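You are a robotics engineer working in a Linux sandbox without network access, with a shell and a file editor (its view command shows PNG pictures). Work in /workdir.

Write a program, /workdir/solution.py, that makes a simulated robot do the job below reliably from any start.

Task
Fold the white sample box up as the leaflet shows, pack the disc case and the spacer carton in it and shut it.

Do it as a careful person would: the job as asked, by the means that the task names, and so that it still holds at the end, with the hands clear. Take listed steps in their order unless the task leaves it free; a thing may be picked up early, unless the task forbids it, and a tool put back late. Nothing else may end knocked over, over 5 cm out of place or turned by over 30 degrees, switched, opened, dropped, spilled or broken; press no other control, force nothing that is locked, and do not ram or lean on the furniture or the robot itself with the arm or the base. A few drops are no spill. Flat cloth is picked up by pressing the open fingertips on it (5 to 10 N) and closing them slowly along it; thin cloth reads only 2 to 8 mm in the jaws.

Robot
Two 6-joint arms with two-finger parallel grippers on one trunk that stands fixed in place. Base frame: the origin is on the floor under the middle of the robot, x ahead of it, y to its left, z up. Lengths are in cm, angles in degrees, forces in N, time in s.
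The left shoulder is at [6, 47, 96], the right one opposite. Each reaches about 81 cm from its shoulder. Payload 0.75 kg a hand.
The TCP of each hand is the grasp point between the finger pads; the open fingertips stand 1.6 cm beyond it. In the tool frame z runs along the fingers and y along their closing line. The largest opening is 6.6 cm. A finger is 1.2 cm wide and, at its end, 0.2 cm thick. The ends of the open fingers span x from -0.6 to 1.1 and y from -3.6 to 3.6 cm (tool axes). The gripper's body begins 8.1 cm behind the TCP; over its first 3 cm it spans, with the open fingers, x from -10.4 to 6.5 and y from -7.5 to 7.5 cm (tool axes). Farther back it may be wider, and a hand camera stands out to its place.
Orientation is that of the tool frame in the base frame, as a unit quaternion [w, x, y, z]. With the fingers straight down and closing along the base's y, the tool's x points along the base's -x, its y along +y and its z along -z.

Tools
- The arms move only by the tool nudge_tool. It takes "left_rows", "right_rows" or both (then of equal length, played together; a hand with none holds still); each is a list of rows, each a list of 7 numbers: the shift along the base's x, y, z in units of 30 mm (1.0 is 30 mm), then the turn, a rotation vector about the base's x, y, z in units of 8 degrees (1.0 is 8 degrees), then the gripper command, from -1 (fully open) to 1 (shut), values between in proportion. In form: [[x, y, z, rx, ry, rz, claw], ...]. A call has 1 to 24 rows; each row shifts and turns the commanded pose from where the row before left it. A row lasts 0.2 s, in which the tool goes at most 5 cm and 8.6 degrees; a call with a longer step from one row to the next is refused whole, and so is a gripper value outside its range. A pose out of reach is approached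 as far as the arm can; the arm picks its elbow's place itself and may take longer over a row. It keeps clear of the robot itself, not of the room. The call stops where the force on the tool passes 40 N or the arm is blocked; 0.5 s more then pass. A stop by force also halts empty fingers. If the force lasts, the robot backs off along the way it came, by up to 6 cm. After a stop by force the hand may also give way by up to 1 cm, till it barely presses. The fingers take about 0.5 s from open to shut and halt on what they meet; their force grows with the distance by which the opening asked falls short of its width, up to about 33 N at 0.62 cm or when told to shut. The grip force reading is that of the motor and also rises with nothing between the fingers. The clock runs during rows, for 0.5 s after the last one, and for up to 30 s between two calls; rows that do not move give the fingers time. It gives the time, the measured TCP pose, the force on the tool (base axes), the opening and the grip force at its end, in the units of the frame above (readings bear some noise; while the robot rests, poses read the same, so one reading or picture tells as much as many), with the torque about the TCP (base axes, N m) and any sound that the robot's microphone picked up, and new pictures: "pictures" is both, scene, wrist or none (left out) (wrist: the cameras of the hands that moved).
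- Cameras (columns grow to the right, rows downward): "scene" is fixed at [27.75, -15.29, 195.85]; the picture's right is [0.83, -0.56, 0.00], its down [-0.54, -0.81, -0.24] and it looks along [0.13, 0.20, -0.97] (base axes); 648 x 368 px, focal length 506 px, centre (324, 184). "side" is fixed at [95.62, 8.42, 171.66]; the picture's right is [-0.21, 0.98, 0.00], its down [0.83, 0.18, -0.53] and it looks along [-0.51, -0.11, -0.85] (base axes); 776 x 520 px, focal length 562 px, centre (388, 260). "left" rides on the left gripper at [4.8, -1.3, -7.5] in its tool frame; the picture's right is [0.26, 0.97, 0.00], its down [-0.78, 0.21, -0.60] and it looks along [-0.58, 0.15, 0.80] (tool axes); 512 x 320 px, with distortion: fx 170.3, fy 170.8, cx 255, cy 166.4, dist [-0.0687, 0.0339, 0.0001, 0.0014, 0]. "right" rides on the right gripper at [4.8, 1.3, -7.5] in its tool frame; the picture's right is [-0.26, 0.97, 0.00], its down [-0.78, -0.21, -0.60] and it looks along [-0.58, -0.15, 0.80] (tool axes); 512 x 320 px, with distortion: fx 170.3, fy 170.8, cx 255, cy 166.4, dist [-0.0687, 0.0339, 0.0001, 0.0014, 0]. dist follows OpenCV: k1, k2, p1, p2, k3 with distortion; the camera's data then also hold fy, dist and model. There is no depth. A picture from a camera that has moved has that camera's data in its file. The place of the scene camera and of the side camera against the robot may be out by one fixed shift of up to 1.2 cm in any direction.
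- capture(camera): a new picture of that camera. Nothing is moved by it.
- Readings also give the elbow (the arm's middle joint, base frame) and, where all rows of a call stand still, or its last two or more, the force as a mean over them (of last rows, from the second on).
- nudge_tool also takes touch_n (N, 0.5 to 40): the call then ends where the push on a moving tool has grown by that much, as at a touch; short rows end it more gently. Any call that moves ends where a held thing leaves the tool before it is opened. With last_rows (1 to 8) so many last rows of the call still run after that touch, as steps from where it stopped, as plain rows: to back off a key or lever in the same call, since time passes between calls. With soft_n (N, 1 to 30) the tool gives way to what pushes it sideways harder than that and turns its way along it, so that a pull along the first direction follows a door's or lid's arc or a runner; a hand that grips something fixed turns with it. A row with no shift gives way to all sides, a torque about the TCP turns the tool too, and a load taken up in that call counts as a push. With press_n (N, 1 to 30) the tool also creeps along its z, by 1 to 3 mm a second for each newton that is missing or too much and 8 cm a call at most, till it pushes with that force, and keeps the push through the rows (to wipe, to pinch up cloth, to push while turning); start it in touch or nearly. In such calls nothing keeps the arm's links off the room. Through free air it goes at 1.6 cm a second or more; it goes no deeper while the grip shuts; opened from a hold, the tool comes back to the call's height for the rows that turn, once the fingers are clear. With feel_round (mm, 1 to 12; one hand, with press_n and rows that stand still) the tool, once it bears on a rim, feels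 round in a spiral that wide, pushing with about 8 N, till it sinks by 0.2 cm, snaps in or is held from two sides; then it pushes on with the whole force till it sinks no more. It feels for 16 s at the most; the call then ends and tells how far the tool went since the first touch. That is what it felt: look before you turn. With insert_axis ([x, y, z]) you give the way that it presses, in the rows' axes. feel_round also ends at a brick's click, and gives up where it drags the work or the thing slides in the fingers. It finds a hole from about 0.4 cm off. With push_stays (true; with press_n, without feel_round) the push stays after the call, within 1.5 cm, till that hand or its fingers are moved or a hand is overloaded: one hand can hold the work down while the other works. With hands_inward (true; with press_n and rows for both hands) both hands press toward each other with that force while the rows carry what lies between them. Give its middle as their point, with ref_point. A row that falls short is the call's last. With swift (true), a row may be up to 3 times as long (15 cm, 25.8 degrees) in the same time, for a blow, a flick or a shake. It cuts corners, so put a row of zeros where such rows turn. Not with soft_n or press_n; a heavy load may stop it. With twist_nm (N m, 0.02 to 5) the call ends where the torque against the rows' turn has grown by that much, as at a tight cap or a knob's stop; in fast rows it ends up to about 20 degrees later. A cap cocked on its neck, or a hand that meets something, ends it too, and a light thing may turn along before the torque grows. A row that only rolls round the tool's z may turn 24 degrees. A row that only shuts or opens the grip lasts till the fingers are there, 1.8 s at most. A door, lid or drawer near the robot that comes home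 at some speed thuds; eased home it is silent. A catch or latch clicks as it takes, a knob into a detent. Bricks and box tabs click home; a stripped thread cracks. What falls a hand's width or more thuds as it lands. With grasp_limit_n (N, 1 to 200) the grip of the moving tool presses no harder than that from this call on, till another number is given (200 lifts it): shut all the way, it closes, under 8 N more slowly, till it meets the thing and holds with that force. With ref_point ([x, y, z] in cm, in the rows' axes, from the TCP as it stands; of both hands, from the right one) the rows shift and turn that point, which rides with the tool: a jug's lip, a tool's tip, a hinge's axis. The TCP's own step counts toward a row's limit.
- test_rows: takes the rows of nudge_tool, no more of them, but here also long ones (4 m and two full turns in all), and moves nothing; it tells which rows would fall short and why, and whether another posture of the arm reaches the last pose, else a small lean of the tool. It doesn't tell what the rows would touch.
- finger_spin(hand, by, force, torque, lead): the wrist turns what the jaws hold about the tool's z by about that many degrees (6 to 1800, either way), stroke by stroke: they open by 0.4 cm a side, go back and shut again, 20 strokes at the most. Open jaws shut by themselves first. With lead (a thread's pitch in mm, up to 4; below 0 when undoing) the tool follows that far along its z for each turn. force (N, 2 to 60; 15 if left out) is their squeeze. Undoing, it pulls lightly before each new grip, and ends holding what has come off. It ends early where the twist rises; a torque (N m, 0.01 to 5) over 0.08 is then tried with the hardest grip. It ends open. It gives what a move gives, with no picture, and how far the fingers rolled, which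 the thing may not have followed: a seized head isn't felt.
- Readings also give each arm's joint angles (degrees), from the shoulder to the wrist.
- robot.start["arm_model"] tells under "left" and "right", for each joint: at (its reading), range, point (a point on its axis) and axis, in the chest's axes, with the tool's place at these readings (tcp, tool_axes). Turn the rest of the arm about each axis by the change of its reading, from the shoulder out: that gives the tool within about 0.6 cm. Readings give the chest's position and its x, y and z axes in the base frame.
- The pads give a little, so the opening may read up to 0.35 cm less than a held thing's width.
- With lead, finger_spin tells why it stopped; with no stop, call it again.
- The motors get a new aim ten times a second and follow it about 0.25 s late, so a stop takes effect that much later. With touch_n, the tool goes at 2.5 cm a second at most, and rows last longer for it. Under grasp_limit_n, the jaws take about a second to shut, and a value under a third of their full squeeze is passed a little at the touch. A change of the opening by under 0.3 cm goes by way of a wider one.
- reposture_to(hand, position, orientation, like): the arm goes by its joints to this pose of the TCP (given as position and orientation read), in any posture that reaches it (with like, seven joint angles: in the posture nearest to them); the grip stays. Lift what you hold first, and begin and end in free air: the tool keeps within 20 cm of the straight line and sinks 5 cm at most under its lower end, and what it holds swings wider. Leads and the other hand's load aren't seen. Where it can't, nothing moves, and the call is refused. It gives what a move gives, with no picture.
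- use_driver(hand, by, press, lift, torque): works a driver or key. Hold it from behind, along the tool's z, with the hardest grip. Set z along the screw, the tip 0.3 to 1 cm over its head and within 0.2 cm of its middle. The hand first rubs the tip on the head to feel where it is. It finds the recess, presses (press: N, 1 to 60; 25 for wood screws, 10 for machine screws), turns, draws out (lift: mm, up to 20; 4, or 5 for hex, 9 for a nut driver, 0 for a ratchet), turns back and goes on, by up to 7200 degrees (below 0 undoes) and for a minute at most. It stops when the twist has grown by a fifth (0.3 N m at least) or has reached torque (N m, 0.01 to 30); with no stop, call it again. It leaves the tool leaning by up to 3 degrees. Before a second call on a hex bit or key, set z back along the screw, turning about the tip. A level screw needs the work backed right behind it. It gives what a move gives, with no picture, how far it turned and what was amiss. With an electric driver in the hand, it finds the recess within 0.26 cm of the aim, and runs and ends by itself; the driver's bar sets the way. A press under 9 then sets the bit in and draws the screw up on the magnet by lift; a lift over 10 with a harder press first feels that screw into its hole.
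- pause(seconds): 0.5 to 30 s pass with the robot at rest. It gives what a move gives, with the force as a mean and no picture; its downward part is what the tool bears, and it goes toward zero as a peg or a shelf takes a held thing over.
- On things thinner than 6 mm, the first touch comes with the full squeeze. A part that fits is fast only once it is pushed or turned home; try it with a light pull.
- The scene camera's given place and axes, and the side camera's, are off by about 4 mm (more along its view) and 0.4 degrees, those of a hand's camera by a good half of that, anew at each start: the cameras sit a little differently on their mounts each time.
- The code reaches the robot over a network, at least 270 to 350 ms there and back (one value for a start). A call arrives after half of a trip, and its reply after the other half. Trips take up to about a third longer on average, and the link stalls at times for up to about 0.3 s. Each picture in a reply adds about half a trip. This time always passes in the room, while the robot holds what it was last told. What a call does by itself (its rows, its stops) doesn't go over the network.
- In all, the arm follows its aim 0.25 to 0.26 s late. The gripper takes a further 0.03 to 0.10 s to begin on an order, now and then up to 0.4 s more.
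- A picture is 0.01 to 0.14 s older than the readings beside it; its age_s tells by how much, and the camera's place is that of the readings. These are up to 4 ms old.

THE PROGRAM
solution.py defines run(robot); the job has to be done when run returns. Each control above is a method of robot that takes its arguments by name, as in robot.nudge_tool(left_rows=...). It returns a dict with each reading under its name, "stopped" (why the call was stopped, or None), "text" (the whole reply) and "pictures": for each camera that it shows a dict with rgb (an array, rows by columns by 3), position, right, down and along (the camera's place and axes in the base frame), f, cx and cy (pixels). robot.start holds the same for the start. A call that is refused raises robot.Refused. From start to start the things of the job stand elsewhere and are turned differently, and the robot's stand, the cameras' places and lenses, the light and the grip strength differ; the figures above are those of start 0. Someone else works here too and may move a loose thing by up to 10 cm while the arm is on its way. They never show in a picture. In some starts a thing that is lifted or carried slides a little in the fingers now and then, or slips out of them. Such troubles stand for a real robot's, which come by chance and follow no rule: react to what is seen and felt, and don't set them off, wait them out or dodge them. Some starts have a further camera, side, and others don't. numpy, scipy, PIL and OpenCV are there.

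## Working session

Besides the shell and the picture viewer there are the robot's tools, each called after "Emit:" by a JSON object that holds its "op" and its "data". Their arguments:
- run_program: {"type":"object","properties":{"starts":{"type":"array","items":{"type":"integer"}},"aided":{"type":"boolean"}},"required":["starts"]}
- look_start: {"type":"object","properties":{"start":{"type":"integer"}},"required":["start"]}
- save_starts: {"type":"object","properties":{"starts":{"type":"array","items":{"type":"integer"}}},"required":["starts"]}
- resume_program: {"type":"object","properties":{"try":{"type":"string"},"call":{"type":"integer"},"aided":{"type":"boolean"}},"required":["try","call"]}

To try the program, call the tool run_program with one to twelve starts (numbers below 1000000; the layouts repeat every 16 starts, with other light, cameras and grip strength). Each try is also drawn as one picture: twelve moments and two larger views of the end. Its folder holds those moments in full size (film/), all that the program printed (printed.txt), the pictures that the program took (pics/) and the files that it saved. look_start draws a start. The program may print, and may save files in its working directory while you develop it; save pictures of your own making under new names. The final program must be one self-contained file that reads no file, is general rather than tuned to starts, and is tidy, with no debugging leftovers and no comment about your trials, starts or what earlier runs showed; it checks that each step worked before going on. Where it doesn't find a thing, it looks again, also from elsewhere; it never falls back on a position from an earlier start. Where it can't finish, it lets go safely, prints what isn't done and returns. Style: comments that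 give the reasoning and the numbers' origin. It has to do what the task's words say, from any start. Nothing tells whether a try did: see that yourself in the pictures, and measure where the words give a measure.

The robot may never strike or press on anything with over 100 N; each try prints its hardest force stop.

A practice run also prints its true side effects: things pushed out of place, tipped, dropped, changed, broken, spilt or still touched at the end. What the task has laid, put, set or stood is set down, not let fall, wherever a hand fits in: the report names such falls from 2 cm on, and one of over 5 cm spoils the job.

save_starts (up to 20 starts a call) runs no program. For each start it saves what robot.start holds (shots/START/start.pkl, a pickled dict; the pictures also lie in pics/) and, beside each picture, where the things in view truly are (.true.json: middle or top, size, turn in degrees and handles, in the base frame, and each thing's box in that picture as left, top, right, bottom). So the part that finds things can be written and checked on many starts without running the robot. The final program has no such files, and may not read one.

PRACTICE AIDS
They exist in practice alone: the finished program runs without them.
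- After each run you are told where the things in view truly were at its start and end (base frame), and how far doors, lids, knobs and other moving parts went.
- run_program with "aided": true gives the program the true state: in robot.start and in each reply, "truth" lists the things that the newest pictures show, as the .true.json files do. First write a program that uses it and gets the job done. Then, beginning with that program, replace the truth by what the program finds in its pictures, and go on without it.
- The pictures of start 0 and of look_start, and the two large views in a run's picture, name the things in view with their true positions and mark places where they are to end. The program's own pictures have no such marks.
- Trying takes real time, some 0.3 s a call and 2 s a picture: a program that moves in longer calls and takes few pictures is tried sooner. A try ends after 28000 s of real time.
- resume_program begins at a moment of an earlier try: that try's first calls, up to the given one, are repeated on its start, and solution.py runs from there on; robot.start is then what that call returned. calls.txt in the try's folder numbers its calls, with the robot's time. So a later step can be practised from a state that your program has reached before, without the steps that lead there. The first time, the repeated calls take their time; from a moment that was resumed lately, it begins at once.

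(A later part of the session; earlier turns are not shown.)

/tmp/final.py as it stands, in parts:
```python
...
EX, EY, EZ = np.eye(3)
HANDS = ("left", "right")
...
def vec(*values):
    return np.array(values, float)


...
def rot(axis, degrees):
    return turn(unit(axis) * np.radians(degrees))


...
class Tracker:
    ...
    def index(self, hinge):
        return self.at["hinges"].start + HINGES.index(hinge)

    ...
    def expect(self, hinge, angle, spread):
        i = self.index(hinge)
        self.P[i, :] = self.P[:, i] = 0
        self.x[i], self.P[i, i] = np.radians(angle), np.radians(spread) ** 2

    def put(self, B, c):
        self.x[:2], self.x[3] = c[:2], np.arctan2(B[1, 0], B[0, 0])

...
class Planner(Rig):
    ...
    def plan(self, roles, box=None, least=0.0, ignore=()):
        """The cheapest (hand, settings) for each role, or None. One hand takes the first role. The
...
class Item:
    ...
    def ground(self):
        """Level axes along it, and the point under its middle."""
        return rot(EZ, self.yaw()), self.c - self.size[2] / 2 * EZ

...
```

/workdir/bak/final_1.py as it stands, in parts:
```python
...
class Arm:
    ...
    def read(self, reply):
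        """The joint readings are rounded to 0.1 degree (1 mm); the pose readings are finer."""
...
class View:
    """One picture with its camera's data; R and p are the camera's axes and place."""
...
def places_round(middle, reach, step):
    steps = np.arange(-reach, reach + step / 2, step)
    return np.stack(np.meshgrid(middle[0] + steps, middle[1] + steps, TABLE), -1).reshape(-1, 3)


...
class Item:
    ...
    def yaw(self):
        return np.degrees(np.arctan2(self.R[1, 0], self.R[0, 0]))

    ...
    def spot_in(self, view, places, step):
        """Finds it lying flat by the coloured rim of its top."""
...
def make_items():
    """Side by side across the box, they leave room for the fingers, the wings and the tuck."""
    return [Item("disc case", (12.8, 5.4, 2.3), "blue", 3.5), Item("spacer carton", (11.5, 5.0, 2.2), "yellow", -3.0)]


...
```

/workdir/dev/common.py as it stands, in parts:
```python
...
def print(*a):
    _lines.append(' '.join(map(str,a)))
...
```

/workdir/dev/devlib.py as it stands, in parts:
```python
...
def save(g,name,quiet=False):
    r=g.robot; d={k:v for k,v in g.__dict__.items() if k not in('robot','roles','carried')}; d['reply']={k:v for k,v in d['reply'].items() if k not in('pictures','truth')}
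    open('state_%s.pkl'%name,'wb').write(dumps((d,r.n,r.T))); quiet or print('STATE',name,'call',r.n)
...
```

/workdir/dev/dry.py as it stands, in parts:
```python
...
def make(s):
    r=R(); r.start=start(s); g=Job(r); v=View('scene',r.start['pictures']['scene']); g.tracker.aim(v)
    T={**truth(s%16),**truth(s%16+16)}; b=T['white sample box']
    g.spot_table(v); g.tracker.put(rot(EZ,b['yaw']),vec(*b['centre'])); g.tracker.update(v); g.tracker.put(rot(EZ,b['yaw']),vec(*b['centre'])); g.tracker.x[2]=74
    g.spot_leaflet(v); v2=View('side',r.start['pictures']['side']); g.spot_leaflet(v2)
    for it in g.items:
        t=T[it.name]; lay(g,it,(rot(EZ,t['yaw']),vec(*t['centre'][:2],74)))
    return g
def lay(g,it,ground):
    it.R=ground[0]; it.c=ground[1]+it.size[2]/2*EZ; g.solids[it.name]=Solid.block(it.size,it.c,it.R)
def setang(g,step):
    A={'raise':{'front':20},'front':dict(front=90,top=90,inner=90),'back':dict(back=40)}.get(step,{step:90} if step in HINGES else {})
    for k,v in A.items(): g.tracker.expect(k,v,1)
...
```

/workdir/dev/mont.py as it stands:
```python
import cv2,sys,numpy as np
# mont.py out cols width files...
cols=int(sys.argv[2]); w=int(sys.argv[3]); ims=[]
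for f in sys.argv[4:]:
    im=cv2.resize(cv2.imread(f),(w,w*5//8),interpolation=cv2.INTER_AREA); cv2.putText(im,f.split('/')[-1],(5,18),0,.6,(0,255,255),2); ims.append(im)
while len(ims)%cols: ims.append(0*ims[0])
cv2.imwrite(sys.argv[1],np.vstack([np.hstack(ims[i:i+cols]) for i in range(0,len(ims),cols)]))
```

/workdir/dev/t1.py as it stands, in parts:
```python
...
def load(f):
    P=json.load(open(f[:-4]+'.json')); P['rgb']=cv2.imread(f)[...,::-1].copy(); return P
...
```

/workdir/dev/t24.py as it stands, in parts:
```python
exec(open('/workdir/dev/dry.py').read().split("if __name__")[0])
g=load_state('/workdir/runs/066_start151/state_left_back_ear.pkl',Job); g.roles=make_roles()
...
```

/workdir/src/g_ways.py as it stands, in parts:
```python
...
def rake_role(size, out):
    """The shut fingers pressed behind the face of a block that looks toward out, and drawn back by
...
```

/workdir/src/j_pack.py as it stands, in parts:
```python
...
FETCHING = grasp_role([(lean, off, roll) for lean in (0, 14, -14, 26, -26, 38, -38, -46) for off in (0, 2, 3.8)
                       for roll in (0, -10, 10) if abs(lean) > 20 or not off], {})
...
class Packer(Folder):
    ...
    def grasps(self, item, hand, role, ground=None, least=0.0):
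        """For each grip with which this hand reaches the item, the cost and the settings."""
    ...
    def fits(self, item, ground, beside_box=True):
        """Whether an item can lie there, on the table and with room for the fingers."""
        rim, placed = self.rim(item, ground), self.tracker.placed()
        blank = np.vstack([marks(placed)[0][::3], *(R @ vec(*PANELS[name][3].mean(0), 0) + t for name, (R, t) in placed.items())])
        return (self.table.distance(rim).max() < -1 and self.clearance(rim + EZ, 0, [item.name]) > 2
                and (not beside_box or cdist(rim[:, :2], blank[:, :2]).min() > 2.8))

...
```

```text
truly, at the start (base frame, cm): white sample box middle [41.3, 2.4, 74.1], turned 34.0 degrees; disc case middle [25.4, -27.9, 75.1], turned -103.0 degrees; white sample box inside top [41.2, 2.6, 74.3], turned 34.0 degrees; spacer carton middle [41.2, -35.6, 75.1], turned -22.0 degrees; white sample box back wall middle [34.8, 12.2, 74.1], turned to -0.0 degrees (shut 90.0, open 0.0); white sample box left side middle [31.5, -4.1, 74.1], turned to 0.0 degrees (shut 90.0, open 0.0); white sample box left back ear middle [25.1, 5.7, 74.1], turned to 0.0 degrees (shut 90.0, open 0.0); white sample box right side middle [51.0, 8.9, 74.1], turned to 0.0 degrees (shut 90.0, open 0.0); white sample box right back ear middle [44.5, 18.6, 74.1], turned to 0.0 degrees (shut 90.0, open 0.0); white sample box front wall middle [47.8, -7.3, 74.1], turned to -0.0 degrees (shut 90.0, open 0.0); white sample box lid middle [28.6, 21.5, 74.1], turned to 0.0 degrees (shut 90.0, open 0.0); white sample box left front ear middle [38.0, -13.8, 74.1], turned to -0.0 degrees (shut 90.0, open 0.0); white sample box left lid wing middle [19.5, 15.9, 74.1],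 turned to 0.0 degrees (shut 90.0, open 0.0); white sample box wall top middle [49.4, -9.7, 74.1], turned to -0.0 degrees (shut 90.0, open 0.0); white sample box inner wall middle [50.9, -12.1, 74.1], turned to -0.0 degrees (shut 90.0, open 0.0); white sample box right lid wing middle [37.3, 27.7, 74.1], turned to 0.0 degrees (shut 90.0, open 0.0)
truly, at the end (base frame, cm): white sample box middle [41.2, -7.1, 74.1], turned 4.0 degrees; disc case middle [40.7, -3.2, 75.4], turned 3.0 degrees; white sample box inside top [41.2, -6.9, 74.3], turned 4.0 degrees; spacer carton middle [41.4, -10.0, 75.4], turned 4.0 degrees; white sample box left front ear middle [35.5, -16.3, 76.7], turned to 89.6 degrees (shut 90.0, open 0.0); white sample box wall top middle [41.8, -15.9, 79.3], turned to 82.6 degrees (shut 90.0, open 0.0); white sample box front wall middle [41.8, -16.2, 76.7], turned to 89.5 degrees (shut 90.0, open 0.0); white sample box inner wall middle [41.7, -15.5, 76.8], turned to 96.5 degrees (shut 90.0, open 0.0); white sample box lid flap middle [41.7, -15.1, 77.1], turned to 87.2 degrees (shut 90.0, open 0.0); white sample box right front ear middle [47.9, -15.5, 76.6], turned to 89.6 degrees (shut 90.0, open 0.0); white sample box left lid wing middle [32.5, -7.2, 77.2], turned to 89.3 degrees (shut 90.0, open 0.0); white sample box left side middle [32.0, -7.7, 76.7], turned to 89.7 degrees (shut 90.0, open 0.0); white sample box lid middle [41.1, -6.3, 79.2], turned to 92.5 degrees (shut 90.0, open 0.0)
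truly, parts that move: white sample box back wall turns from 90 (shut) to 0 (open) degrees: -0 at the start, -1.9 to 90.5 on the way, 87.5 at the end; white sample box left side turns from 90 (shut) to 0 (open) degrees: 0 at the start, 0 to 160.3 on the way, 89.7 at the end; white sample box left back ear turns from 90 (shut) to 0 (open) degrees: 0 at the start, -70 to 155.2 on the way, 89.4 at the end; white sample box right side turns from 90 (shut) to 0 (open) degrees: 0 at the start, 0 to 162.1 on the way, 91 at the end; white sample box right back ear turns from 90 (shut) to 0 (open) degrees: 0 at the start, -77.6 to 155.8 on the way, 89.5 at the end; white sample box front wall turns from 90 (shut) to 0 (open) degrees: -0 at the start, -0.3 to 90.6 on the way, 89.5 at the end; white sample box lid turns from 90 (shut) to 0 (open) degrees: 0 at the start, -1 to 94.6 on the way, 92.5 at the end; white sample box left front ear turns from 90 (shut) to 0 (open) degrees: -0 at the start, -69.7 to 152.5 on the way, 89.6 at the end
Stopped at 1549 s: the front wall has not locked
Stopped at 1762 s: the front wall has not locked
Stopped at 1881 s: stopped in row 3 (left hand): the force on the tool passed its limit at 40 N (the readings are from after the stop); the commanded pose is now the measured one

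start 207: the program ran to its end; ended at 2321 s after 1148 calls; force stops 2, the hardest at 45 N; side effects: none; picture: runs/099_start207/film.png
truly, at the start (base frame, cm): white sample box middle [30.5, 13.5, 74.1], turned 59.0 degrees; disc case middle [48.2, -5.1, 75.1], turned -160.0 degrees; white sample box inside top [30.4, 13.6, 74.3], turned 59.0 degrees; spacer carton middle [58.5, -9.1, 75.1], turned -130.0 degrees; white sample box right side middle [36.6, 23.6, 74.1], turned to 0.0 degrees (shut 90.0, open 0.0); white sample box right front ear middle [46.6, 17.4, 74.1], turned to -0.0 degrees (shut 90.0, open 0.0); leaflet middle [54.9, 40.6, 87.3], turned -53.0 degrees; white sample box front wall middle [40.5, 7.5, 74.1], turned to -0.0 degrees (shut 90.0, open 0.0); white sample box right back ear middle [26.6, 29.6, 74.1], turned to 0.0 degrees (shut 90.0, open 0.0); white sample box wall top middle [43.0, 6.0, 74.1], turned to -0.0 degrees (shut 90.0, open 0.0); white sample box inner wall middle [45.4, 4.5, 74.1], turned to -0.0 degrees (shut 90.0, open 0.0); white sample box back wall middle [20.5, 19.6, 74.1], turned to -0.0 degrees (shut 90.0, open 0.0); white sample box left side middle [24.4, 3.5, 74.1], turned to 0.0 degrees (shut 90.0, open 0.0); white sample box left front ear middle [34.5, -2.6, 74.1], turned to -0.0 degrees (shut 90.0, open 0.0); white sample box right lid wing middle [16.2, 34.8, 74.1], turned to 0.0 degrees (shut 90.0, open 0.0); white sample box lid middle [10.9, 25.5, 74.1], turned to 0.0 degrees (shut 90.0, open 0.0)
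truly, at the end (base frame, cm): white sample box middle [43.0, -3.2, 74.1], turned 17.0 degrees; disc case middle [42.0, 0.7, 75.4], turned -162.0 degrees; white sample box inside top [43.0, -3.0, 74.3], turned 17.0 degrees; spacer carton middle [43.8, -6.0, 75.4], turned -163.0 degrees; leaflet middle [54.9, 40.6, 87.3], turned -53.0 degrees; white sample box left front ear middle [39.7, -13.4, 76.7], turned to 89.6 degrees (shut 90.0, open 0.0); white sample box wall top middle [45.6, -11.6, 79.3], turned to 87.6 degrees (shut 90.0, open 0.0); white sample box front wall middle [45.7, -11.9, 76.7], turned to 89.4 degrees (shut 90.0, open 0.0); white sample box inner wall middle [45.5, -11.2, 76.8], turned to 91.6 degrees (shut 90.0, open 0.0)
truly, parts that move: white sample box right side turns from 90 (shut) to 0 (open) degrees: 0 at the start, 0 to 162.2 on the way, 89.6 at the end; white sample box right front ear turns from 90 (shut) to 0 (open) degrees: -0 at the start, -77.6 to 154.3 on the way, 89.6 at the end; white sample box front wall turns from 90 (shut) to 0 (open) degrees: -0 at the start, -0.3 to 90.6 on the way, 89.4 at the end; white sample box right back ear turns from 90 (shut) to 0 (open) degrees: 0 at the start, -78 to 161.3 on the way, 89.5 at the end; white sample box wall top turns from 90 (shut) to 0 (open) degrees: -0 at the start, -0.1 to 89.6 on the way, 87.6 at the end; white sample box inner wall turns from 90 (shut) to 0 (open) degrees: -0 at the start, -0 to 129.3 on the way, 91.6 at the end; white sample box back wall turns from 90 (shut) to 0 (open) degrees: -0 at the start, -2.1 to 90.5 on the way, 87.8 at the end; white sample box left side turns from 90 (shut) to 0 (open) degrees: 0 at the start, 0 to 162 on the way, 89.6 at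 the end
Stopped at 207 s: the spacer carton has moved

start 208: the program ran to its end; ended at 2404 s after 1174 calls; force stops 2, the hardest at 47 N; side effects: none; picture: runs/099_start208/film.png
truly, at the start (base frame, cm): white sample box middle [33.7, 9.0, 74.1], turned 36.0 degrees; disc case middle [61.1, -11.1, 75.1], turned -116.0 degrees; white sample box inside top [33.6, 9.1, 74.3], turned 36.0 degrees; spacer carton middle [65.5, 12.3, 75.1], turned -20.0 degrees; white sample box right back ear middle [36.2, 25.3, 74.1], turned to 0.0 degrees (shut 90.0, open 0.0); white sample box right side middle [43.1, 15.9, 74.1], turned to 0.0 degrees (shut 90.0, open 0.0); white sample box back wall middle [26.7, 18.4, 74.1], turned to -0.0 degrees (shut 90.0, open 0.0); white sample box right lid wing middle [28.5, 34.0, 74.1], turned to 0.0 degrees (shut 90.0, open 0.0); white sample box lid middle [20.1, 27.5, 74.1], turned to 0.0 degrees (shut 90.0, open 0.0); white sample box right front ear middle [50.1, 6.4, 74.1], turned to -0.0 degrees (shut 90.0, open 0.0); white sample box left back ear middle [17.3, 11.5, 74.1], turned to 0.0 degrees (shut 90.0, open 0.0); white sample box front wall middle [40.6, -0.5, 74.1], turned to -0.0 degrees (shut 90.0, open 0.0); white sample box left side middle [24.2, 2.0, 74.1], turned to 0.0 degrees (shut 90.0, open 0.0); leaflet middle [51.7, 46.5, 87.3], turned -38.0 degrees; white sample box wall top middle [42.3, -2.8, 74.1], turned to -0.0 degrees (shut 90.0, open 0.0); white sample box lid flap middle [13.8, 36.1, 74.1], turned to 0.0 degrees (shut 90.0, open 0.0)
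truly, at the end (base frame, cm): white sample box middle [44.7, 5.2, 74.1], turned 22.0 degrees; disc case middle [43.1, 9.0, 75.4], turned -161.0 degrees; white sample box inside top [44.6, 5.3, 74.3], turned 22.0 degrees; spacer carton middle [45.7, 2.4, 75.4], turned 22.0 degrees; leaflet middle [51.7, 46.5, 87.3], turned -38.0 degrees; white sample box back wall middle [41.2, 13.7, 76.7], turned to 87.7 degrees (shut 90.0, open 0.0); white sample box left back ear middle [35.5, 11.0, 76.7], turned to 89.5 degrees (shut 90.0, open 0.0); white sample box right back ear middle [47.1, 15.7, 76.7], turned to 89.5 degrees (shut 90.0, open 0.0)
truly, parts that move: white sample box right back ear turns from 90 (shut) to 0 (open) degrees: 0 at the start, -77.3 to 158.7 on the way, 89.5 at the end; white sample box right side turns from 90 (shut) to 0 (open) degrees: 0 at the start, 0 to 162 on the way, 90.8 at the end; white sample box back wall turns from 90 (shut) to 0 (open) degrees: -0 at the start, -1.9 to 90.5 on the way, 87.7 at the end; white sample box right lid wing turns from 90 (shut) to 0 (open) degrees: 0 at the start, 0 to 157.8 on the way, 90.1 at the end; white sample box lid turns from 90 (shut) to 0 (open) degrees: 0 at the start, -1.6 to 94.5 on the way, 94.5 at the end; white sample box right front ear turns from 90 (shut) to 0 (open) degrees: -0 at the start, -76.9 to 156.3 on the way, 89.6 at the end; white sample box left back ear turns from 90 (shut) to 0 (open) degrees: 0 at the start, -76.4 to 154.2 on the way, 89.5 at the end; white sample box front wall turns from 90 (shut) to 0 (open) degrees: -0 at the start, -0.4 to 90.6 on the way, 89.4 at the end
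```

```bash
cd /workdir; ls runs/099_start202 runs/099_start202/film; ls runs/099_start202/pics | wc -l; python3 - <<'EOF'
from PIL import Image, ImageDraw
import glob
ims=[]
for s in range(197,209):
    im=Image.open(f'runs/099_start{s}/film.png').convert('RGB'); w,h=im.size
    c=im.crop((960,400,1280,600)).resize((480,300),Image.LANCZOS); ImageDraw.Draw(c).text((200,4),str(s),fill=(255,255,0)); ims.append(c)
M=Image.new('RGB',(480*4,300*3))
for i,c in enumerate(ims): M.paste(c,(480*(i%4),300*(i//4)))
M.save('/tmp/ends.png')
EOF
```

```text
runs/099_start202:
calls.txt
film
film.png
pics
printed.txt
solution.py

runs/099_start202/film:
00_0s.png
01_977s.png
02_1892s.png
03_2083s.png
04_2122s.png
05_2156s.png
06_2186s.png
07_2214s.png
08_2243s.png
09_2260s.png
10_2275s.png
11_2283s.png
546
```

View /tmp/ends.png

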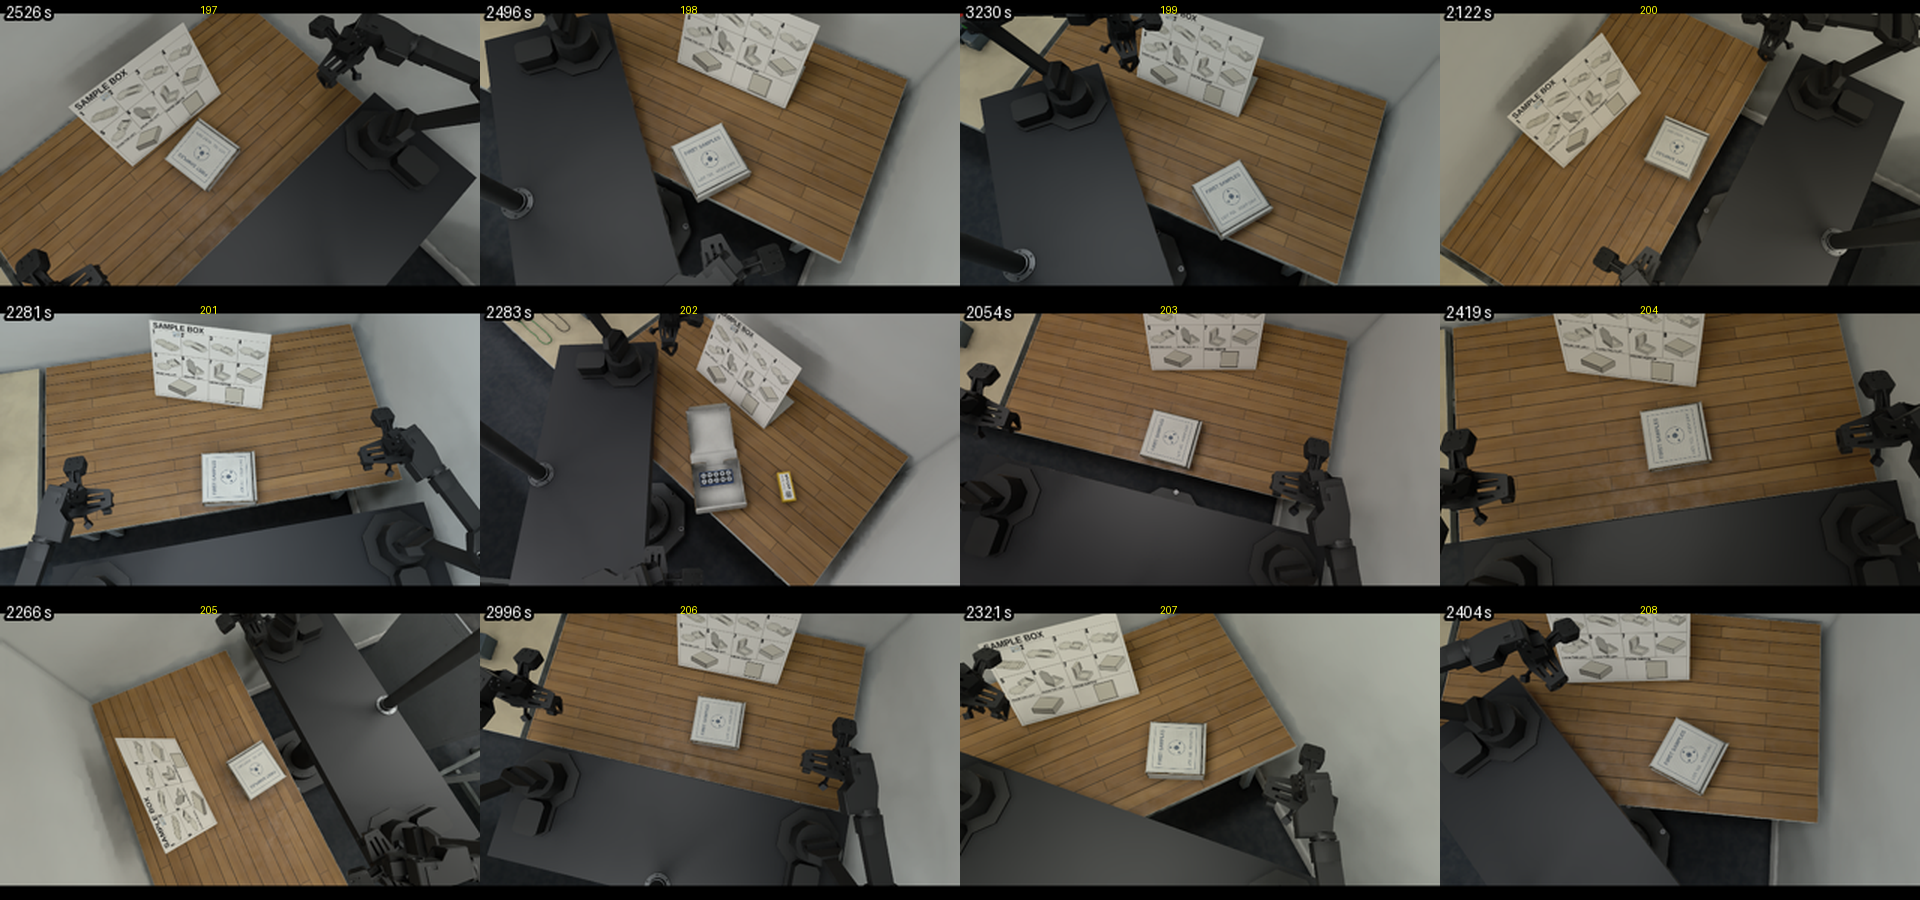

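View /workdir/runs/099_start202/film.png

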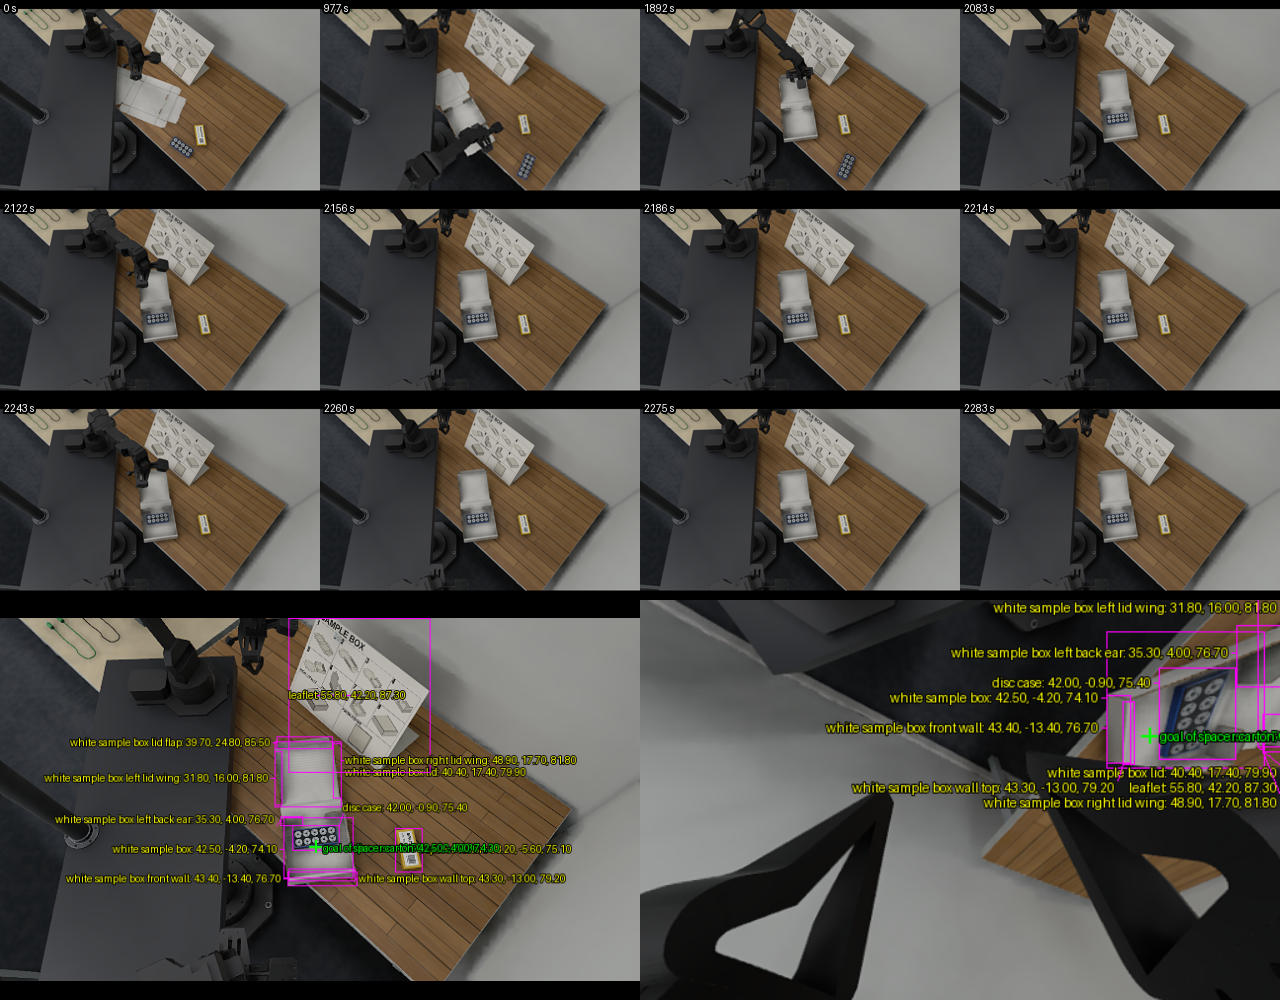

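```bash
cd /workdir; cat dev/dry.py | head -70; ls runs/099_start202/pics | grep scene.png | head -30 | tr '\n' ' '; python3 - <<'EOF'
exec(open('/workdir/bak/final_1.py').read())
import json,glob
from PIL import Image
it=make_items()[1]
last=None
for f in sorted(glob.glob('/workdir/runs/099_start202/pics/*scene.png'),key=lambda f:int(f.split('/')[-1].split('_')[0])):
    d=json.load(open(f[:-4]+'.json')); d['rgb']=np.array(Image.open(f).convert('RGB'))
    v=View('scene',d); ok=it.spot_in(v,places_round((66,-8),12,1),1)
    if ok and (last is None or np.linalg.norm(it.c-last)>0.6): print(f.split('/')[-1],it.c.round(1),round(it.yaw())); last=it.c
EOF
```

```text
exec(open('/workdir/dev/head.py').read())
import time
class R: Refused=KeyError
def make(s):
    r=R(); r.start=start(s); g=Job(r); v=View('scene',r.start['pictures']['scene']); g.tracker.aim(v)
    T={**truth(s%16),**truth(s%16+16)}; b=T['white sample box']
    g.spot_table(v); g.tracker.put(rot(EZ,b['yaw']),vec(*b['centre'])); g.tracker.update(v); g.tracker.put(rot(EZ,b['yaw']),vec(*b['centre'])); g.tracker.x[2]=74
    g.spot_leaflet(v); v2=View('side',r.start['pictures']['side']); g.spot_leaflet(v2)
    for it in g.items:
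        t=T[it.name]; lay(g,it,(rot(EZ,t['yaw']),vec(*t['centre'][:2],74)))
    return g
def lay(g,it,ground):
    it.R=ground[0]; it.c=ground[1]+it.size[2]/2*EZ; g.solids[it.name]=Solid.block(it.size,it.c,it.R)
def setang(g,step):
    A={'raise':{'front':20},'front':dict(front=90,top=90,inner=90),'back':dict(back=40)}.get(step,{step:90} if step in HINGES else {})
    for k,v in A.items(): g.tracker.expect(k,v,1)
def fake(g,out):
    def pick(h,it,s): out.append(' <%s %s %s'%(it.name[:4],h[0],s[0]))
    def place(h,it,s,ground,height):
        lay(g,it,ground()); out.append('->%.0f,%.0f,%.0f a%.0f>'%(*it.c[:2],it.yaw(),g.aside(it,it.ground())) if height<5 else '>')
    def rake(it,h,s):
        B,c=it.ground(); top=s[0]@s[2]<abs(it.size@s[2])/2-.5; lay(g,it,(B,c-B@s[2]*(1.5 if top else 4))); out.append(' <rake %s %s %d %.0f>'%(it.name[:4],h[0],top,np.degrees(np.arccos(-s[1][2,2]))))
    def relocate(first=None,free=np.zeros((0,3))):
        steps = [step for step in dict.fromkeys([first, *g.todo]) if step in g.roles]
        place=g.handles() and g.find_place(steps,pinch_role(g.handles(),g.tracker.angles()),free)
        if not place: raise Failed('no place '+steps[0])
        g.tracker.put(*place[0][-1]); out.append(' [%s: %s %.0f,%.0f,%.0f n%d]'%(steps[0]+'*'*(len(free)>0),place[1][0],*g.tracker.x[:2],np.degrees(g.tracker.x[3]),g.found)); return True
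    g.pick,g.place,g.rake,g.relocate=pick,place,rake,relocate; g.park=lambda *a:None
if __name__=='__main__':
  for s in map(int,sys.argv[2:]):
    g=make(s); t=time.time(); out=['%d:'%s]; fake(g,out)
    try:
        while g.todo:
            g.tidy(); step=g.next_step()
            if step in [it.name for it in g.items]: g.pack([it for it in g.items if it.name==step][0])
            elif sys.argv[1]=="all":
                for x in {"raise":["view"],"back":["view"]}.get(step,[])+[step]+{"lid":["lid, bent","back, packed","view"]}.get(step,[]): g.choose(x)
            setang(g,step); g.todo.remove(step)
    except Failed as e: out.append(' FAIL %s'%e)
    print(''.join(out),'%.0fs'%(time.time()-t),flush=True)
000_scene.png 007_scene.png 008_scene.png 009_scene.png 010_scene.png 011_scene.png 024_scene.png 059_scene.png 060_scene.png 084_scene.png 087_scene.png 1001_scene.png 1003_scene.png 1006_scene.png 1010_scene.png 1011_scene.png 1013_scene.png 1017_scene.png 1018_scene.png 1019_scene.png 1020_scene.png 1024_scene.png 1025_scene.png 1027_scene.png 1028_scene.png 1029_scene.png 1030_scene.png 1034_scene.png 1035_scene.png 1037_scene.png 000_scene.png [ 65.6 -13.   75.1] 93
437_scene.png [68.5 -6.9 75.1] 95
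```

```bash
cd /workdir; ls runs/099_start202/pics | grep png | sort -n | awk -F_ '$1>=385 && $1<=440' | tr '\n' ' '; sed -n 405,438p runs/099_start202/calls.txt | tr '\n' ';'; cat dev/head.py | head -30
```

```text
391_left.png 394_scene.png 399_left.png 405_right.png 412_right.png 415_scene.png 421_left.png 427_right.png 433_right.png 437_scene.png 405 933.4 s nudge_tool;406 934.9 s nudge_tool;407 935.3 s capture;408 937.0 s nudge_tool;409 937.5 s capture;410 939.6 s nudge_tool;411 941.4 s nudge_tool;412 943.1 s nudge_tool;413 944.8 s nudge_tool;414 946.5 s nudge_tool;415 949.3 s nudge_tool;416 950.8 s nudge_tool;417 952.7 s nudge_tool;418 954.6 s nudge_tool;419 956.6 s nudge_tool;420 958.5 s nudge_tool;421 960.4 s nudge_tool;422 962.3 s nudge_tool;423 964.4 s nudge_tool;424 966.2 s nudge_tool;425 968.1 s nudge_tool;426 969.9 s nudge_tool;427 972.3 s nudge_tool;428 975.0 s nudge_tool;429 977.4 s nudge_tool;430 977.8 s capture;431 980.1 s nudge_tool;432 980.5 s capture;433 982.2 s nudge_tool;434 983.6 s nudge_tool;435 985.1 s nudge_tool;436 986.7 s nudge_tool;437 987.1 s capture;438 989.3 s nudge_tool;import glob,pickle,json,sys
for f in sorted(glob.glob('/workdir/src/[a-y]_*.py')): exec(compile(open(f).read(),f,'exec'))
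np.set_printoptions(precision=2,suppress=True,linewidth=200)
def start(s): return pickle.load(open(f'/workdir/shots/{s}/start.pkl','rb'))
def truth(s):
    T={}
    for c in start(s)['pictures']:
        for t in json.load(open(f'/workdir/shots/{s}/pics/000_{c}.true.json'))['things']: T[t['name']]=t
    return T
def load_state(path,cls=None):
    src=open('/workdir/dev/devlib.py').read(); a=src.index('def dec('); b=src.index('def dumps'); exec(src[a:b],globals())
    d,n,T=dec(pickle.load(open(path,'rb')),{}); cls=cls or Folder; g=cls.__new__(cls); g.__dict__.update(d); g.T=T; g.doubt=0; return g
def load_view(png):
    j=json.load(open(png[:-4]+'.json')); j['rgb']=cv2.imread(png)[...,::-1]; return View(png[:-4].split('_')[-1],j)
def drawfit(g,view,name,k=2):
    im=cv2.resize(view.rgb[...,::-1].astype('u1'),None,fx=k,fy=k,interpolation=cv2.INTER_CUBIC); uv,found,_=g.tracker.last
    for u,f in zip(uv,found): cv2.circle(im,(int((u[0]+.5)*k),int((u[1]+.5)*k)),1,(0,200,0) if f else (0,0,255),-1)
    cv2.imwrite(name,im)
def pic_for(run,n,cam):
    """The saved picture nearest to overlay v<n><cam>.jpg."""
    o=cv2.resize(cv2.imread('%s/v%03d%s.jpg'%(run,n,cam[0])),(64,40),interpolation=cv2.INTER_AREA).astype(float); best=(1e9,None)
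    for f in glob.glob('%s/pics/*_%s.png'%(run,cam)):
        k=int(f.split('/')[-1].split('_')[0])
        if -5<k-n<140: best=min(best,(np.abs(cv2.resize(cv2.imread(f),(64,40),interpolation=cv2.INTER_AREA)-o).mean(),f))
    return best[1]
def state_before(run,n,cls=None):
    ks=[int(m[1]) for f in glob.glob(run+'/state_*.pkl') for m in [re.search(r'state_(\d+).pkl',f)] if m]
    return load_state('%s/state_%d.pkl'%(run,max(k for k in ks if k<=n)),cls or Job)
def set_arm(g,run,n):
    L=pickle.load(open(run+'/log.pkl','rb'))[1]; r=[l for l in L if l['n']<=n][-1]['r']
```

```bash
cd /workdir; P=runs/099_start202/pics; python3 dev/mont.py /tmp/m.png 3 640 $P/415_scene.png $P/421_left.png $P/427_right.png $P/433_right.png $P/437_scene.png; cat > /tmp/reach.py <<'EOF'
import sys; sys.argv=['x']
__name__='m'
exec(open('/workdir/dev/dry.py').read())
g=make(10); it=g.items[1]
for step in g.todo[:g.todo.index('spacer carton')]: setang(g,step)
g.tracker.expect('back',26,1); g.todo=['spacer carton','lid']; g.loose=[it]; del g.solids['disc case']
g.tracker.put(rot(EZ,6),vec(42.5,-4.2,74)); lay(g,it,(rot(EZ,-85),vec(68.2,-5.6,74)))
print(g.arms['left'].shoulder,g.arms['left'].upper,g.arms['left'].forearm,g.arms['left'].hand)
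B,c=it.ground()
for out in (EY,-EY,EX,-EX):
    role=rake_role(it.size,out)
    for least in (0,-1,-2,-3,-4):
        p=g.plan([role],(B,c),least,ignore=[it.name])
        if p: print(out,B@out,least,p[0][0],p[0][1][0],np.degrees(np.arccos(-p[0][1][1][2,2]))); break
    print([ (pull,g.fits(it,(B,c-pull*B@out)),[len(g.grasps(it,h,FETCHING,(B,c-pull*B@out),1.0)) for h in HANDS]) for pull in (4,7,10,13)])
EOF
python3 /tmp/reach.py
```

```text
[ 6.01 46.98 96.  ] [ 5.96  0.   30.  ] 30.006434309994255 [ 0.37  0.   21.58]
[(4, np.True_, [0, 0]), (7, np.True_, [0, 0]), (10, np.True_, [0, 3]), (13, np.False_, [0, 4])]
[(4, np.True_, [0, 0]), (7, np.True_, [0, 0]), (10, np.True_, [0, 0]), (13, np.True_, [0, 0])]
[1. 0. 0.] [ 0.09 -1.    0.  ] -1 right [6.13 0.   1.7 ] 46.0
[(4, np.True_, [0, 0]), (7, np.True_, [0, 0]), (10, np.True_, [0, 0]), (13, np.True_, [0, 0])]
[(4, np.True_, [0, 0]), (7, np.True_, [0, 0]), (10, np.True_, [0, 0]), (13, np.True_, [0, 0])]
```

View /tmp/m.png

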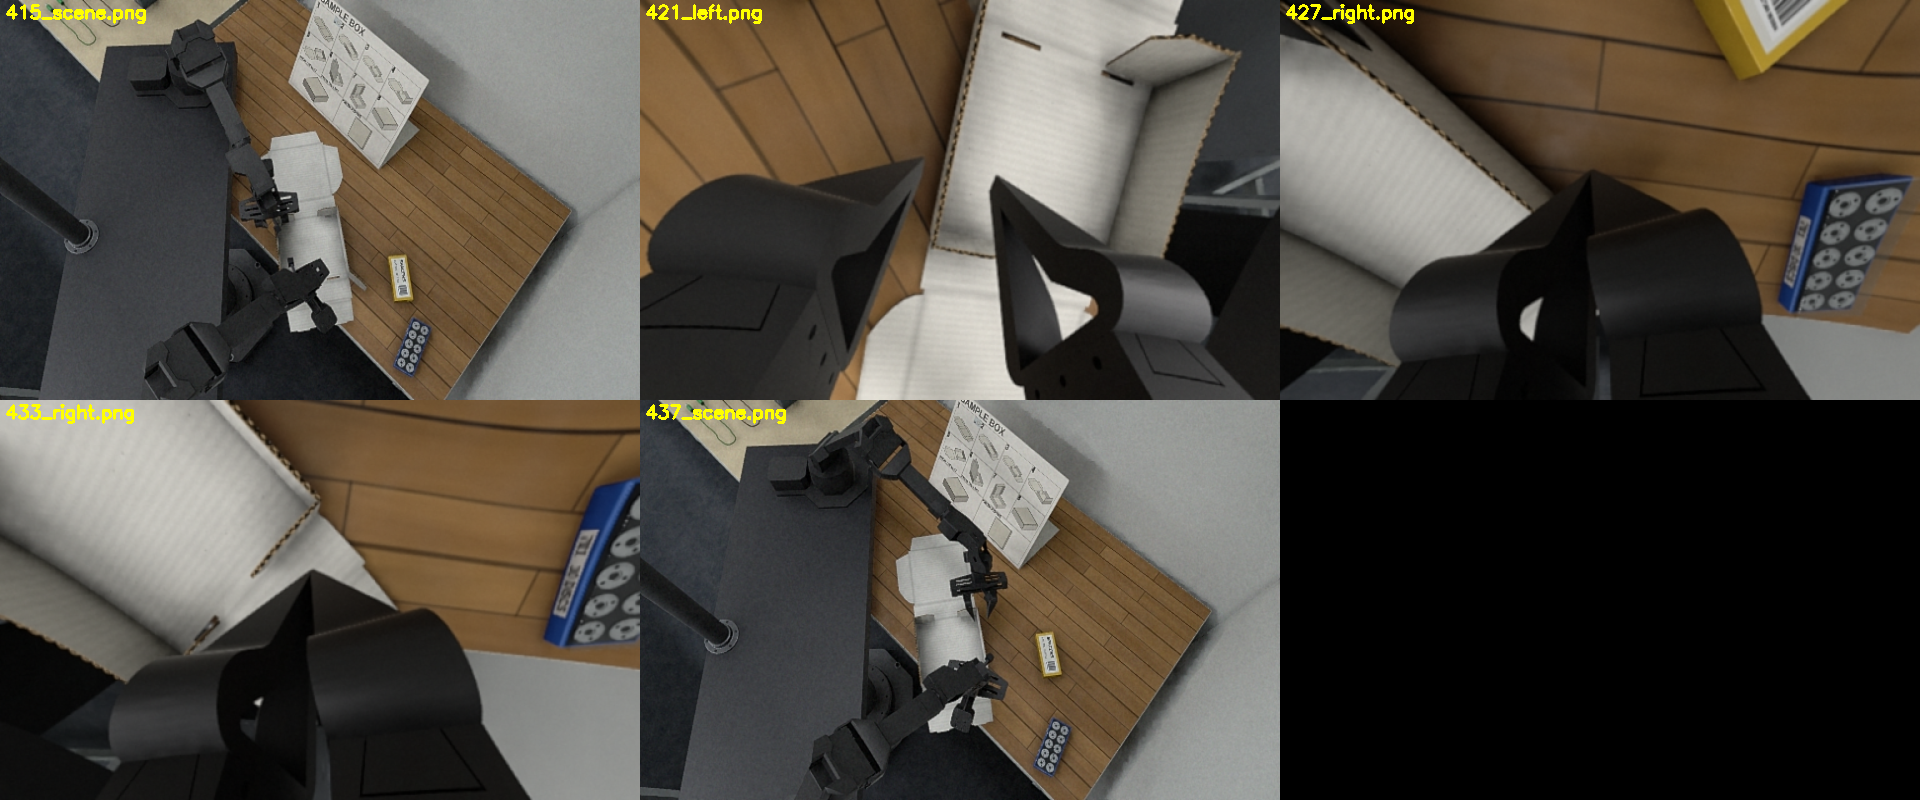

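```bash
cd /workdir; cat dev/devlib.py | sed -n 1,200p | grep -n "def \|class " ; cat dev/common.py | head -40; python3 - <<'EOF'
import pickle,numpy as np,glob
from scipy.spatial.transform import Rotation
for run in ['098_start186','098_start193']+[r.split('/')[1] for r in glob.glob('runs/09[0-7]_start*')]:
    try: L=pickle.load(open(f'runs/{run}/log.pkl','rb'))[1]
    except Exception as e: continue
    last=None
    for l in L:
        r=l['r']; T={t['name']:t for t in r.get('truth',[])} if isinstance(r.get('truth'),list) else {}
        if run=='098_start186' and last is None: print(l.keys(), r.keys())
        last=1
EOF
```

```text
6:def short(n):
8:class Spy:
10:    def __init__(s,robot):
12:    def note(s,r):
14:    def __getattr__(s,name):
16:        def g(**kw):
25:    def dump(s): pickle.dump((s.start.get('arm_model'),s.L),open('log.pkl','wb'))
26:    def angles(s): return {k:t['now'] for k,t in s.T.items() if 'now' in t}
27:def fmt(d,lim=0.7): return ' '.join('%s=%.0f'%(''.join(w[0] for w in k.split()).upper() if ' ' in k else k,v) for k,v in d.items() if abs(v)>lim)
28:def W(g,*p):
30:def inbox(g,p):
32:def rep(g,h,tag=''):
35:def truth_angles(g,sd=1.):
38:def truth_box(g):
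40:def draw(g,view,name):
44:def begin(robot,cls=None):
50:def save(g,name,quiet=False):
53:def enc(o,memo):
60:def dec(o,memo):
68:def dumps(o): return pickle.dumps(enc(o,{}))
70:def look(g,camera,*a,**k):
def note(g,tag,h,v):
    a=g.arms[h]; B,c=g.tracker.box()
    if tag.startswith(('located','in hand','set','gripped')): print('   #%d'%g.robot.n,tag,'%.1f'%v,'gap %.2f'%a.gap,*[(it.name[:4],it.c-g.robot.T[it.name]['centre'],round((it.yaw()-g.robot.T[it.name]['yaw']+90)%180-90),g.robot.T[it.name]['tilt']) for it in g.items if it.name in g.robot.T and np.linalg.norm(it.c-a.pose()[0])<12]); return
    if 'box' not in g.robot.T: print('   #%d %s %.1f'%(g.robot.n,tag,v),'gap %.2f'%a.gap); return
    print('   #%d %s %.1f'%(g.robot.n,tag,v),'gap %.2f g%.0f'%(a.gap,g.reply[h+'_grip_force']),'F',(a.force@B).round(0),'miss',(a.pose()[0]-a.target()[0])@B,*(['ang',np.degrees(rotvec(a.pose()[1]@a.target()[1].T)@B).round(1),'T',(a.torque@B).round(0)] if tag in ('roll','tilt') else []),fmt(g.robot.angles()),'box',*g.robot.T['box']['centre'][:2],g.robot.T['box']['tilt'])
Folder.note=note
USE_TRUTH=False
_measure=Folder.measure
def measure(g,hand,guesses,*a,**k):
    _measure(g,hand,guesses,*a,**k); A=g.tracker.angles(); T=g.robot.angles(); b=g.robot.T.get('box')
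    print('#%d measured'%g.robot.n,*['%s guess %.0f seen %.1f+-%.1f true %.1f;'%(n,v[0],A[n],np.degrees(g.tracker.P[g.tracker.index(n),g.tracker.index(n)]**.5),T.get(n,-99)) for n,v in guesses.items()],'fit %.2f %d'%(g.tracker.share,g.tracker.count),b and 'box off %s %.1f'%(g.tracker.x[:2]-b['centre'][:2],np.degrees(g.tracker.x[3])-b['yaw']))
    if USE_TRUTH:
        for n in HINGES:
            if n in T and abs(T[n]-A[n])>3: g.tracker.expect(n,T[n],1.5)
    save(g,str(g.robot.n),True)
Folder.measure=measure
_choose=Folder.choose
def choose(g,*roles,**k):
    r=_choose(g,*roles,**k); print('#%d chose'%g.robot.n,*[(h,s if isinstance(s,tuple) and np.isscalar(s[1]) else (s[0],-s[1][:,2].round(2),s[1][:,1].round(2)) if isinstance(s,tuple) else (-s[:,2].round(2),s[:,1].round(2))) for h,s in r]); return r
Folder.choose=choose
def report(g):
    T=g.robot.T
    if 'box' not in T: return
    print('box',g.tracker.x[:2]-T['box']['centre'][:2],'%.2f'%g.tracker.x[2],'%.1f'%wrap(np.degrees(g.tracker.x[3])-T['box']['yaw']),'leaflet %.1f'%g.leaflet_score,*([g.leaflet[0][:2]-T['leaflet']['centre'][:2],'%.0f'%wrap(g.leaflet[1]-T['leaflet']['yaw'])] if 'leaflet' in T else []),
      *[(it.c-T[it.name]['centre']) for it in g.items if it.name in T],list(g.solids)[2:],*[np.degrees(a.error) for a in g.arms.values()])
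def setup(robot,cls):
    g=begin(robot,cls); g.quiet=0
    if not g.resumed: g.survey(); report(g); save(g,'cal')
    return g

import builtins
_lines=[]
def print(*a):
    _lines.append(' '.join(map(str,a)))
def flush(n=3):
    open('out.txt','w').write('\n'.join(_lines)+'\n'); builtins.print('\n'.join(l[:200] for l in _lines[-n:]))
_travel=Planner.travel
def travel(g,h,*a,**k):
    t=time.process_time(); _travel(g,h,*a,**k)
    if g.lack>0: print('   #%d travel lack %.1f'%(g.robot.n,g.lack),h,'%.1fs'%(time.process_time()-t))
```

```bash
cd /workdir; sed -n 8,26p dev/devlib.py | cut -c1-260; python3 - <<'EOF'
import pickle,numpy as np,glob
from scipy.spatial.transform import Rotation
np.set_printoptions(precision=1,suppress=True)
for run in ['098_start186','098_start193']:
    L=pickle.load(open(f'runs/{run}/log.pkl','rb'))[1]
    print(run,L[-1].keys(),[k for k in L[-1]['r'] if 'left' not in k and 'right' not in k])
EOF
grep -n -A14 "==== .* spacer" runs/098_start186/out.txt runs/098_start193/out.txt | cut -c1-200
```

```text
class Spy:
    """Wraps the robot: keeps truth, counts calls, logs."""
    def __init__(s,robot):
        s.robot=robot; s.start=robot.start; s.Refused=robot.Refused; s.T={}; s.n=0; s.L=[]; s.rig=None; s.note(robot.start)
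    def note(s,r):
        for t in r.get('truth') or []: s.T[short(t['name'])]=t
    def __getattr__(s,name):
        f=getattr(s.robot,name)
        def g(**kw):
            r=f(**kw); s.n+=1; s.note(r)
            if name!='capture':
                extra=[x for x in r['text'].split('\n') if not x.startswith(('left_','right_','chest','t:','stops so far','right joints','left joints'))]
                if extra: print('   #%d'%s.n,' | '.join(extra)[:260])
                if s.rig: s.L.append(dict(n=s.n,name=name,r={k:v for k,v in r.items() if k not in('pictures','text','truth')},hands=[h for h in HANDS if h+'_rows' in kw or kw.get('hand')==h],
                    arms={h:dict(aim=a.aim,goal=a.goal,heading=a.heading,load=a.load,error=a.error) for h,a in s.rig.arms.items()}))
            return r
        return g
    def dump(s): pickle.dump((s.start.get('arm_model'),s.L),open('log.pkl','wb'))
    def angles(s): return {k:t['now'] for k,t in s.T.items() if 'now' in t}
runs/098_start186/out.txt:624:==== #1105 spacer carton
runs/098_start186/out.txt-625-   #1110 located 0.89 0.2 gap 6.59 ('spac', array([0.25, 0.2 , 0.08]), 1, 0)
runs/098_start186/out.txt-626-   #1123 located 1.00 0.1 gap 6.57 ('spac', array([ 0.24, -0.02, -0.01]), 0, 0)
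runs/098_start186/out.txt-627-   #1128 located 1.00 0.2 gap 6.57 ('spac', array([ 0.22,  0.18, -0.1 ]), 0, 0)
runs/098_start186/out.txt-628-   #1132 down 0.0 gap 6.57 g0 F [ 4.  1. -1.] miss [ 0.06 -0.02 -0.26] back=26 RBE=89 LBE=89 LFE=90 LS=90 RS=91 lid=-1 RW=97 LW=89 front=90 top=91 RFE=90 inner=88 tuck=78
runs/098_start186/out.txt-629-   #1133 gripped 0.0 gap 5.19 ('spac', array([ 0.22,  0.18, -0.1 ]), 0, 0)
runs/098_start186/out.txt-630-   look#1139 r 0.00 0 moved [-0.  0.  0.]
runs/098_start186/out.txt-631-   look#1140 scene 0.67 148 [43.86 -4.05 73.89] 15.2
runs/098_start186/out.txt-632-   look#1142 r 0.00 0 moved [-0.  0.  0.]
runs/098_start186/out.txt-633-   look#1143 scene 0.67 147 [43.85 -4.04 73.89] 15.3
runs/098_start186/out.txt-634-   #1143 in hand 1.01 0.0 gap 5.17 ('spac', array([ 0.27,  0.13, -0.16]), 0, 1)
runs/098_start186/out.txt-635-   #1149 set 0.0 gap 5.17 ('spac', array([0.17, 0.13, 4.44]), 1, 0)
runs/098_start186/out.txt-636-   #1151 located 1.00 0.2 gap 5.78 ('spac', array([ 0.03, -0.07,  0.02]), 0, 0)
runs/098_start186/out.txt-637-#1151 chose ('right', ((-25, 0, 0), 0))
runs/098_start186/out.txt-638-   #1156 located 1.01 0.3 gap 5.78 ('spac', array([ 0.24,  0.13, -0.  ]), 0, 0)
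--
runs/098_start193/out.txt:657:==== #1102 spacer carton
runs/098_start193/out.txt-658-   #1106 located 1.00 0.1 gap 6.60 ('spac', array([-0.24, -0.31, -0.  ]), 0, 0)
runs/098_start193/out.txt-659-   #1118 located 1.00 0.3 gap 6.60 ('spac', array([-0.3 , -0.39, -0.  ]), 0, 0)
runs/098_start193/out.txt-660-   #1125 located 1.00 0.3 gap 6.60 ('spac', array([-0.3 , -0.3 , -0.06]), 0, 0)
runs/098_start193/out.txt-661-   #1136 located 1.01 0.1 gap 6.58 ('spac', array([-0.28, -0.49,  0.09]), 0, 0)
runs/098_start193/out.txt-662-   #1138 located 1.01 0.0 gap 6.58 ('spac', array([-0.28, -0.49,  0.06]), 0, 0)
runs/098_start193/out.txt-663-   #1141 down 0.0 gap 6.58 g0 F [ 2.  0. -2.] miss [ 0.17  0.11 -0.07] back=27 RBE=89 RS=91 LBE=89 LS=91 lid=-1 front=90 RW=90 LW=96 top=91 RFE=90 LFE=90 inner=88 tuck=78
runs/098_start193/out.txt-664-   #1142 gripped 0.0 gap 5.10 ('spac', array([-0.28, -0.49,  0.06]), 0, 0)
runs/098_start193/out.txt-665-   look#1148 r 0.00 0 moved [-0. -0. -0.]
runs/098_start193/out.txt-666-   look#1149 scene 0.81 164 [38.11 -0.82 74.02] 15.5
runs/098_start193/out.txt-667-   look#1151 r 0.00 0 moved [-0. -0. -0.]
runs/098_start193/out.txt-668-   look#1152 scene 0.83 166 [38.11 -0.82 74.02] 15.5
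runs/098_start193/out.txt-669-   #1152 in hand 1.01 0.0 gap 5.10 ('spac', array([-0.31, -0.43, -0.04]), 0, 0)
runs/098_start193/out.txt-670-   #1154 set 0.0 gap 5.10 ('spac', array([-0.41, -0.43,  4.06]), 1, 0)
runs/098_start193/out.txt-671-   #1156 located 1.00 0.2 gap 5.80 ('spac', array([-0.43, -0.5 ,  0.21]), 0, 0)Traceback (most recent call last):
  File "<stdin>", line 5, in <module>
FileNotFoundError: [Errno 2] No such file or directory: 'runs/098_start186/log.pkl'
```

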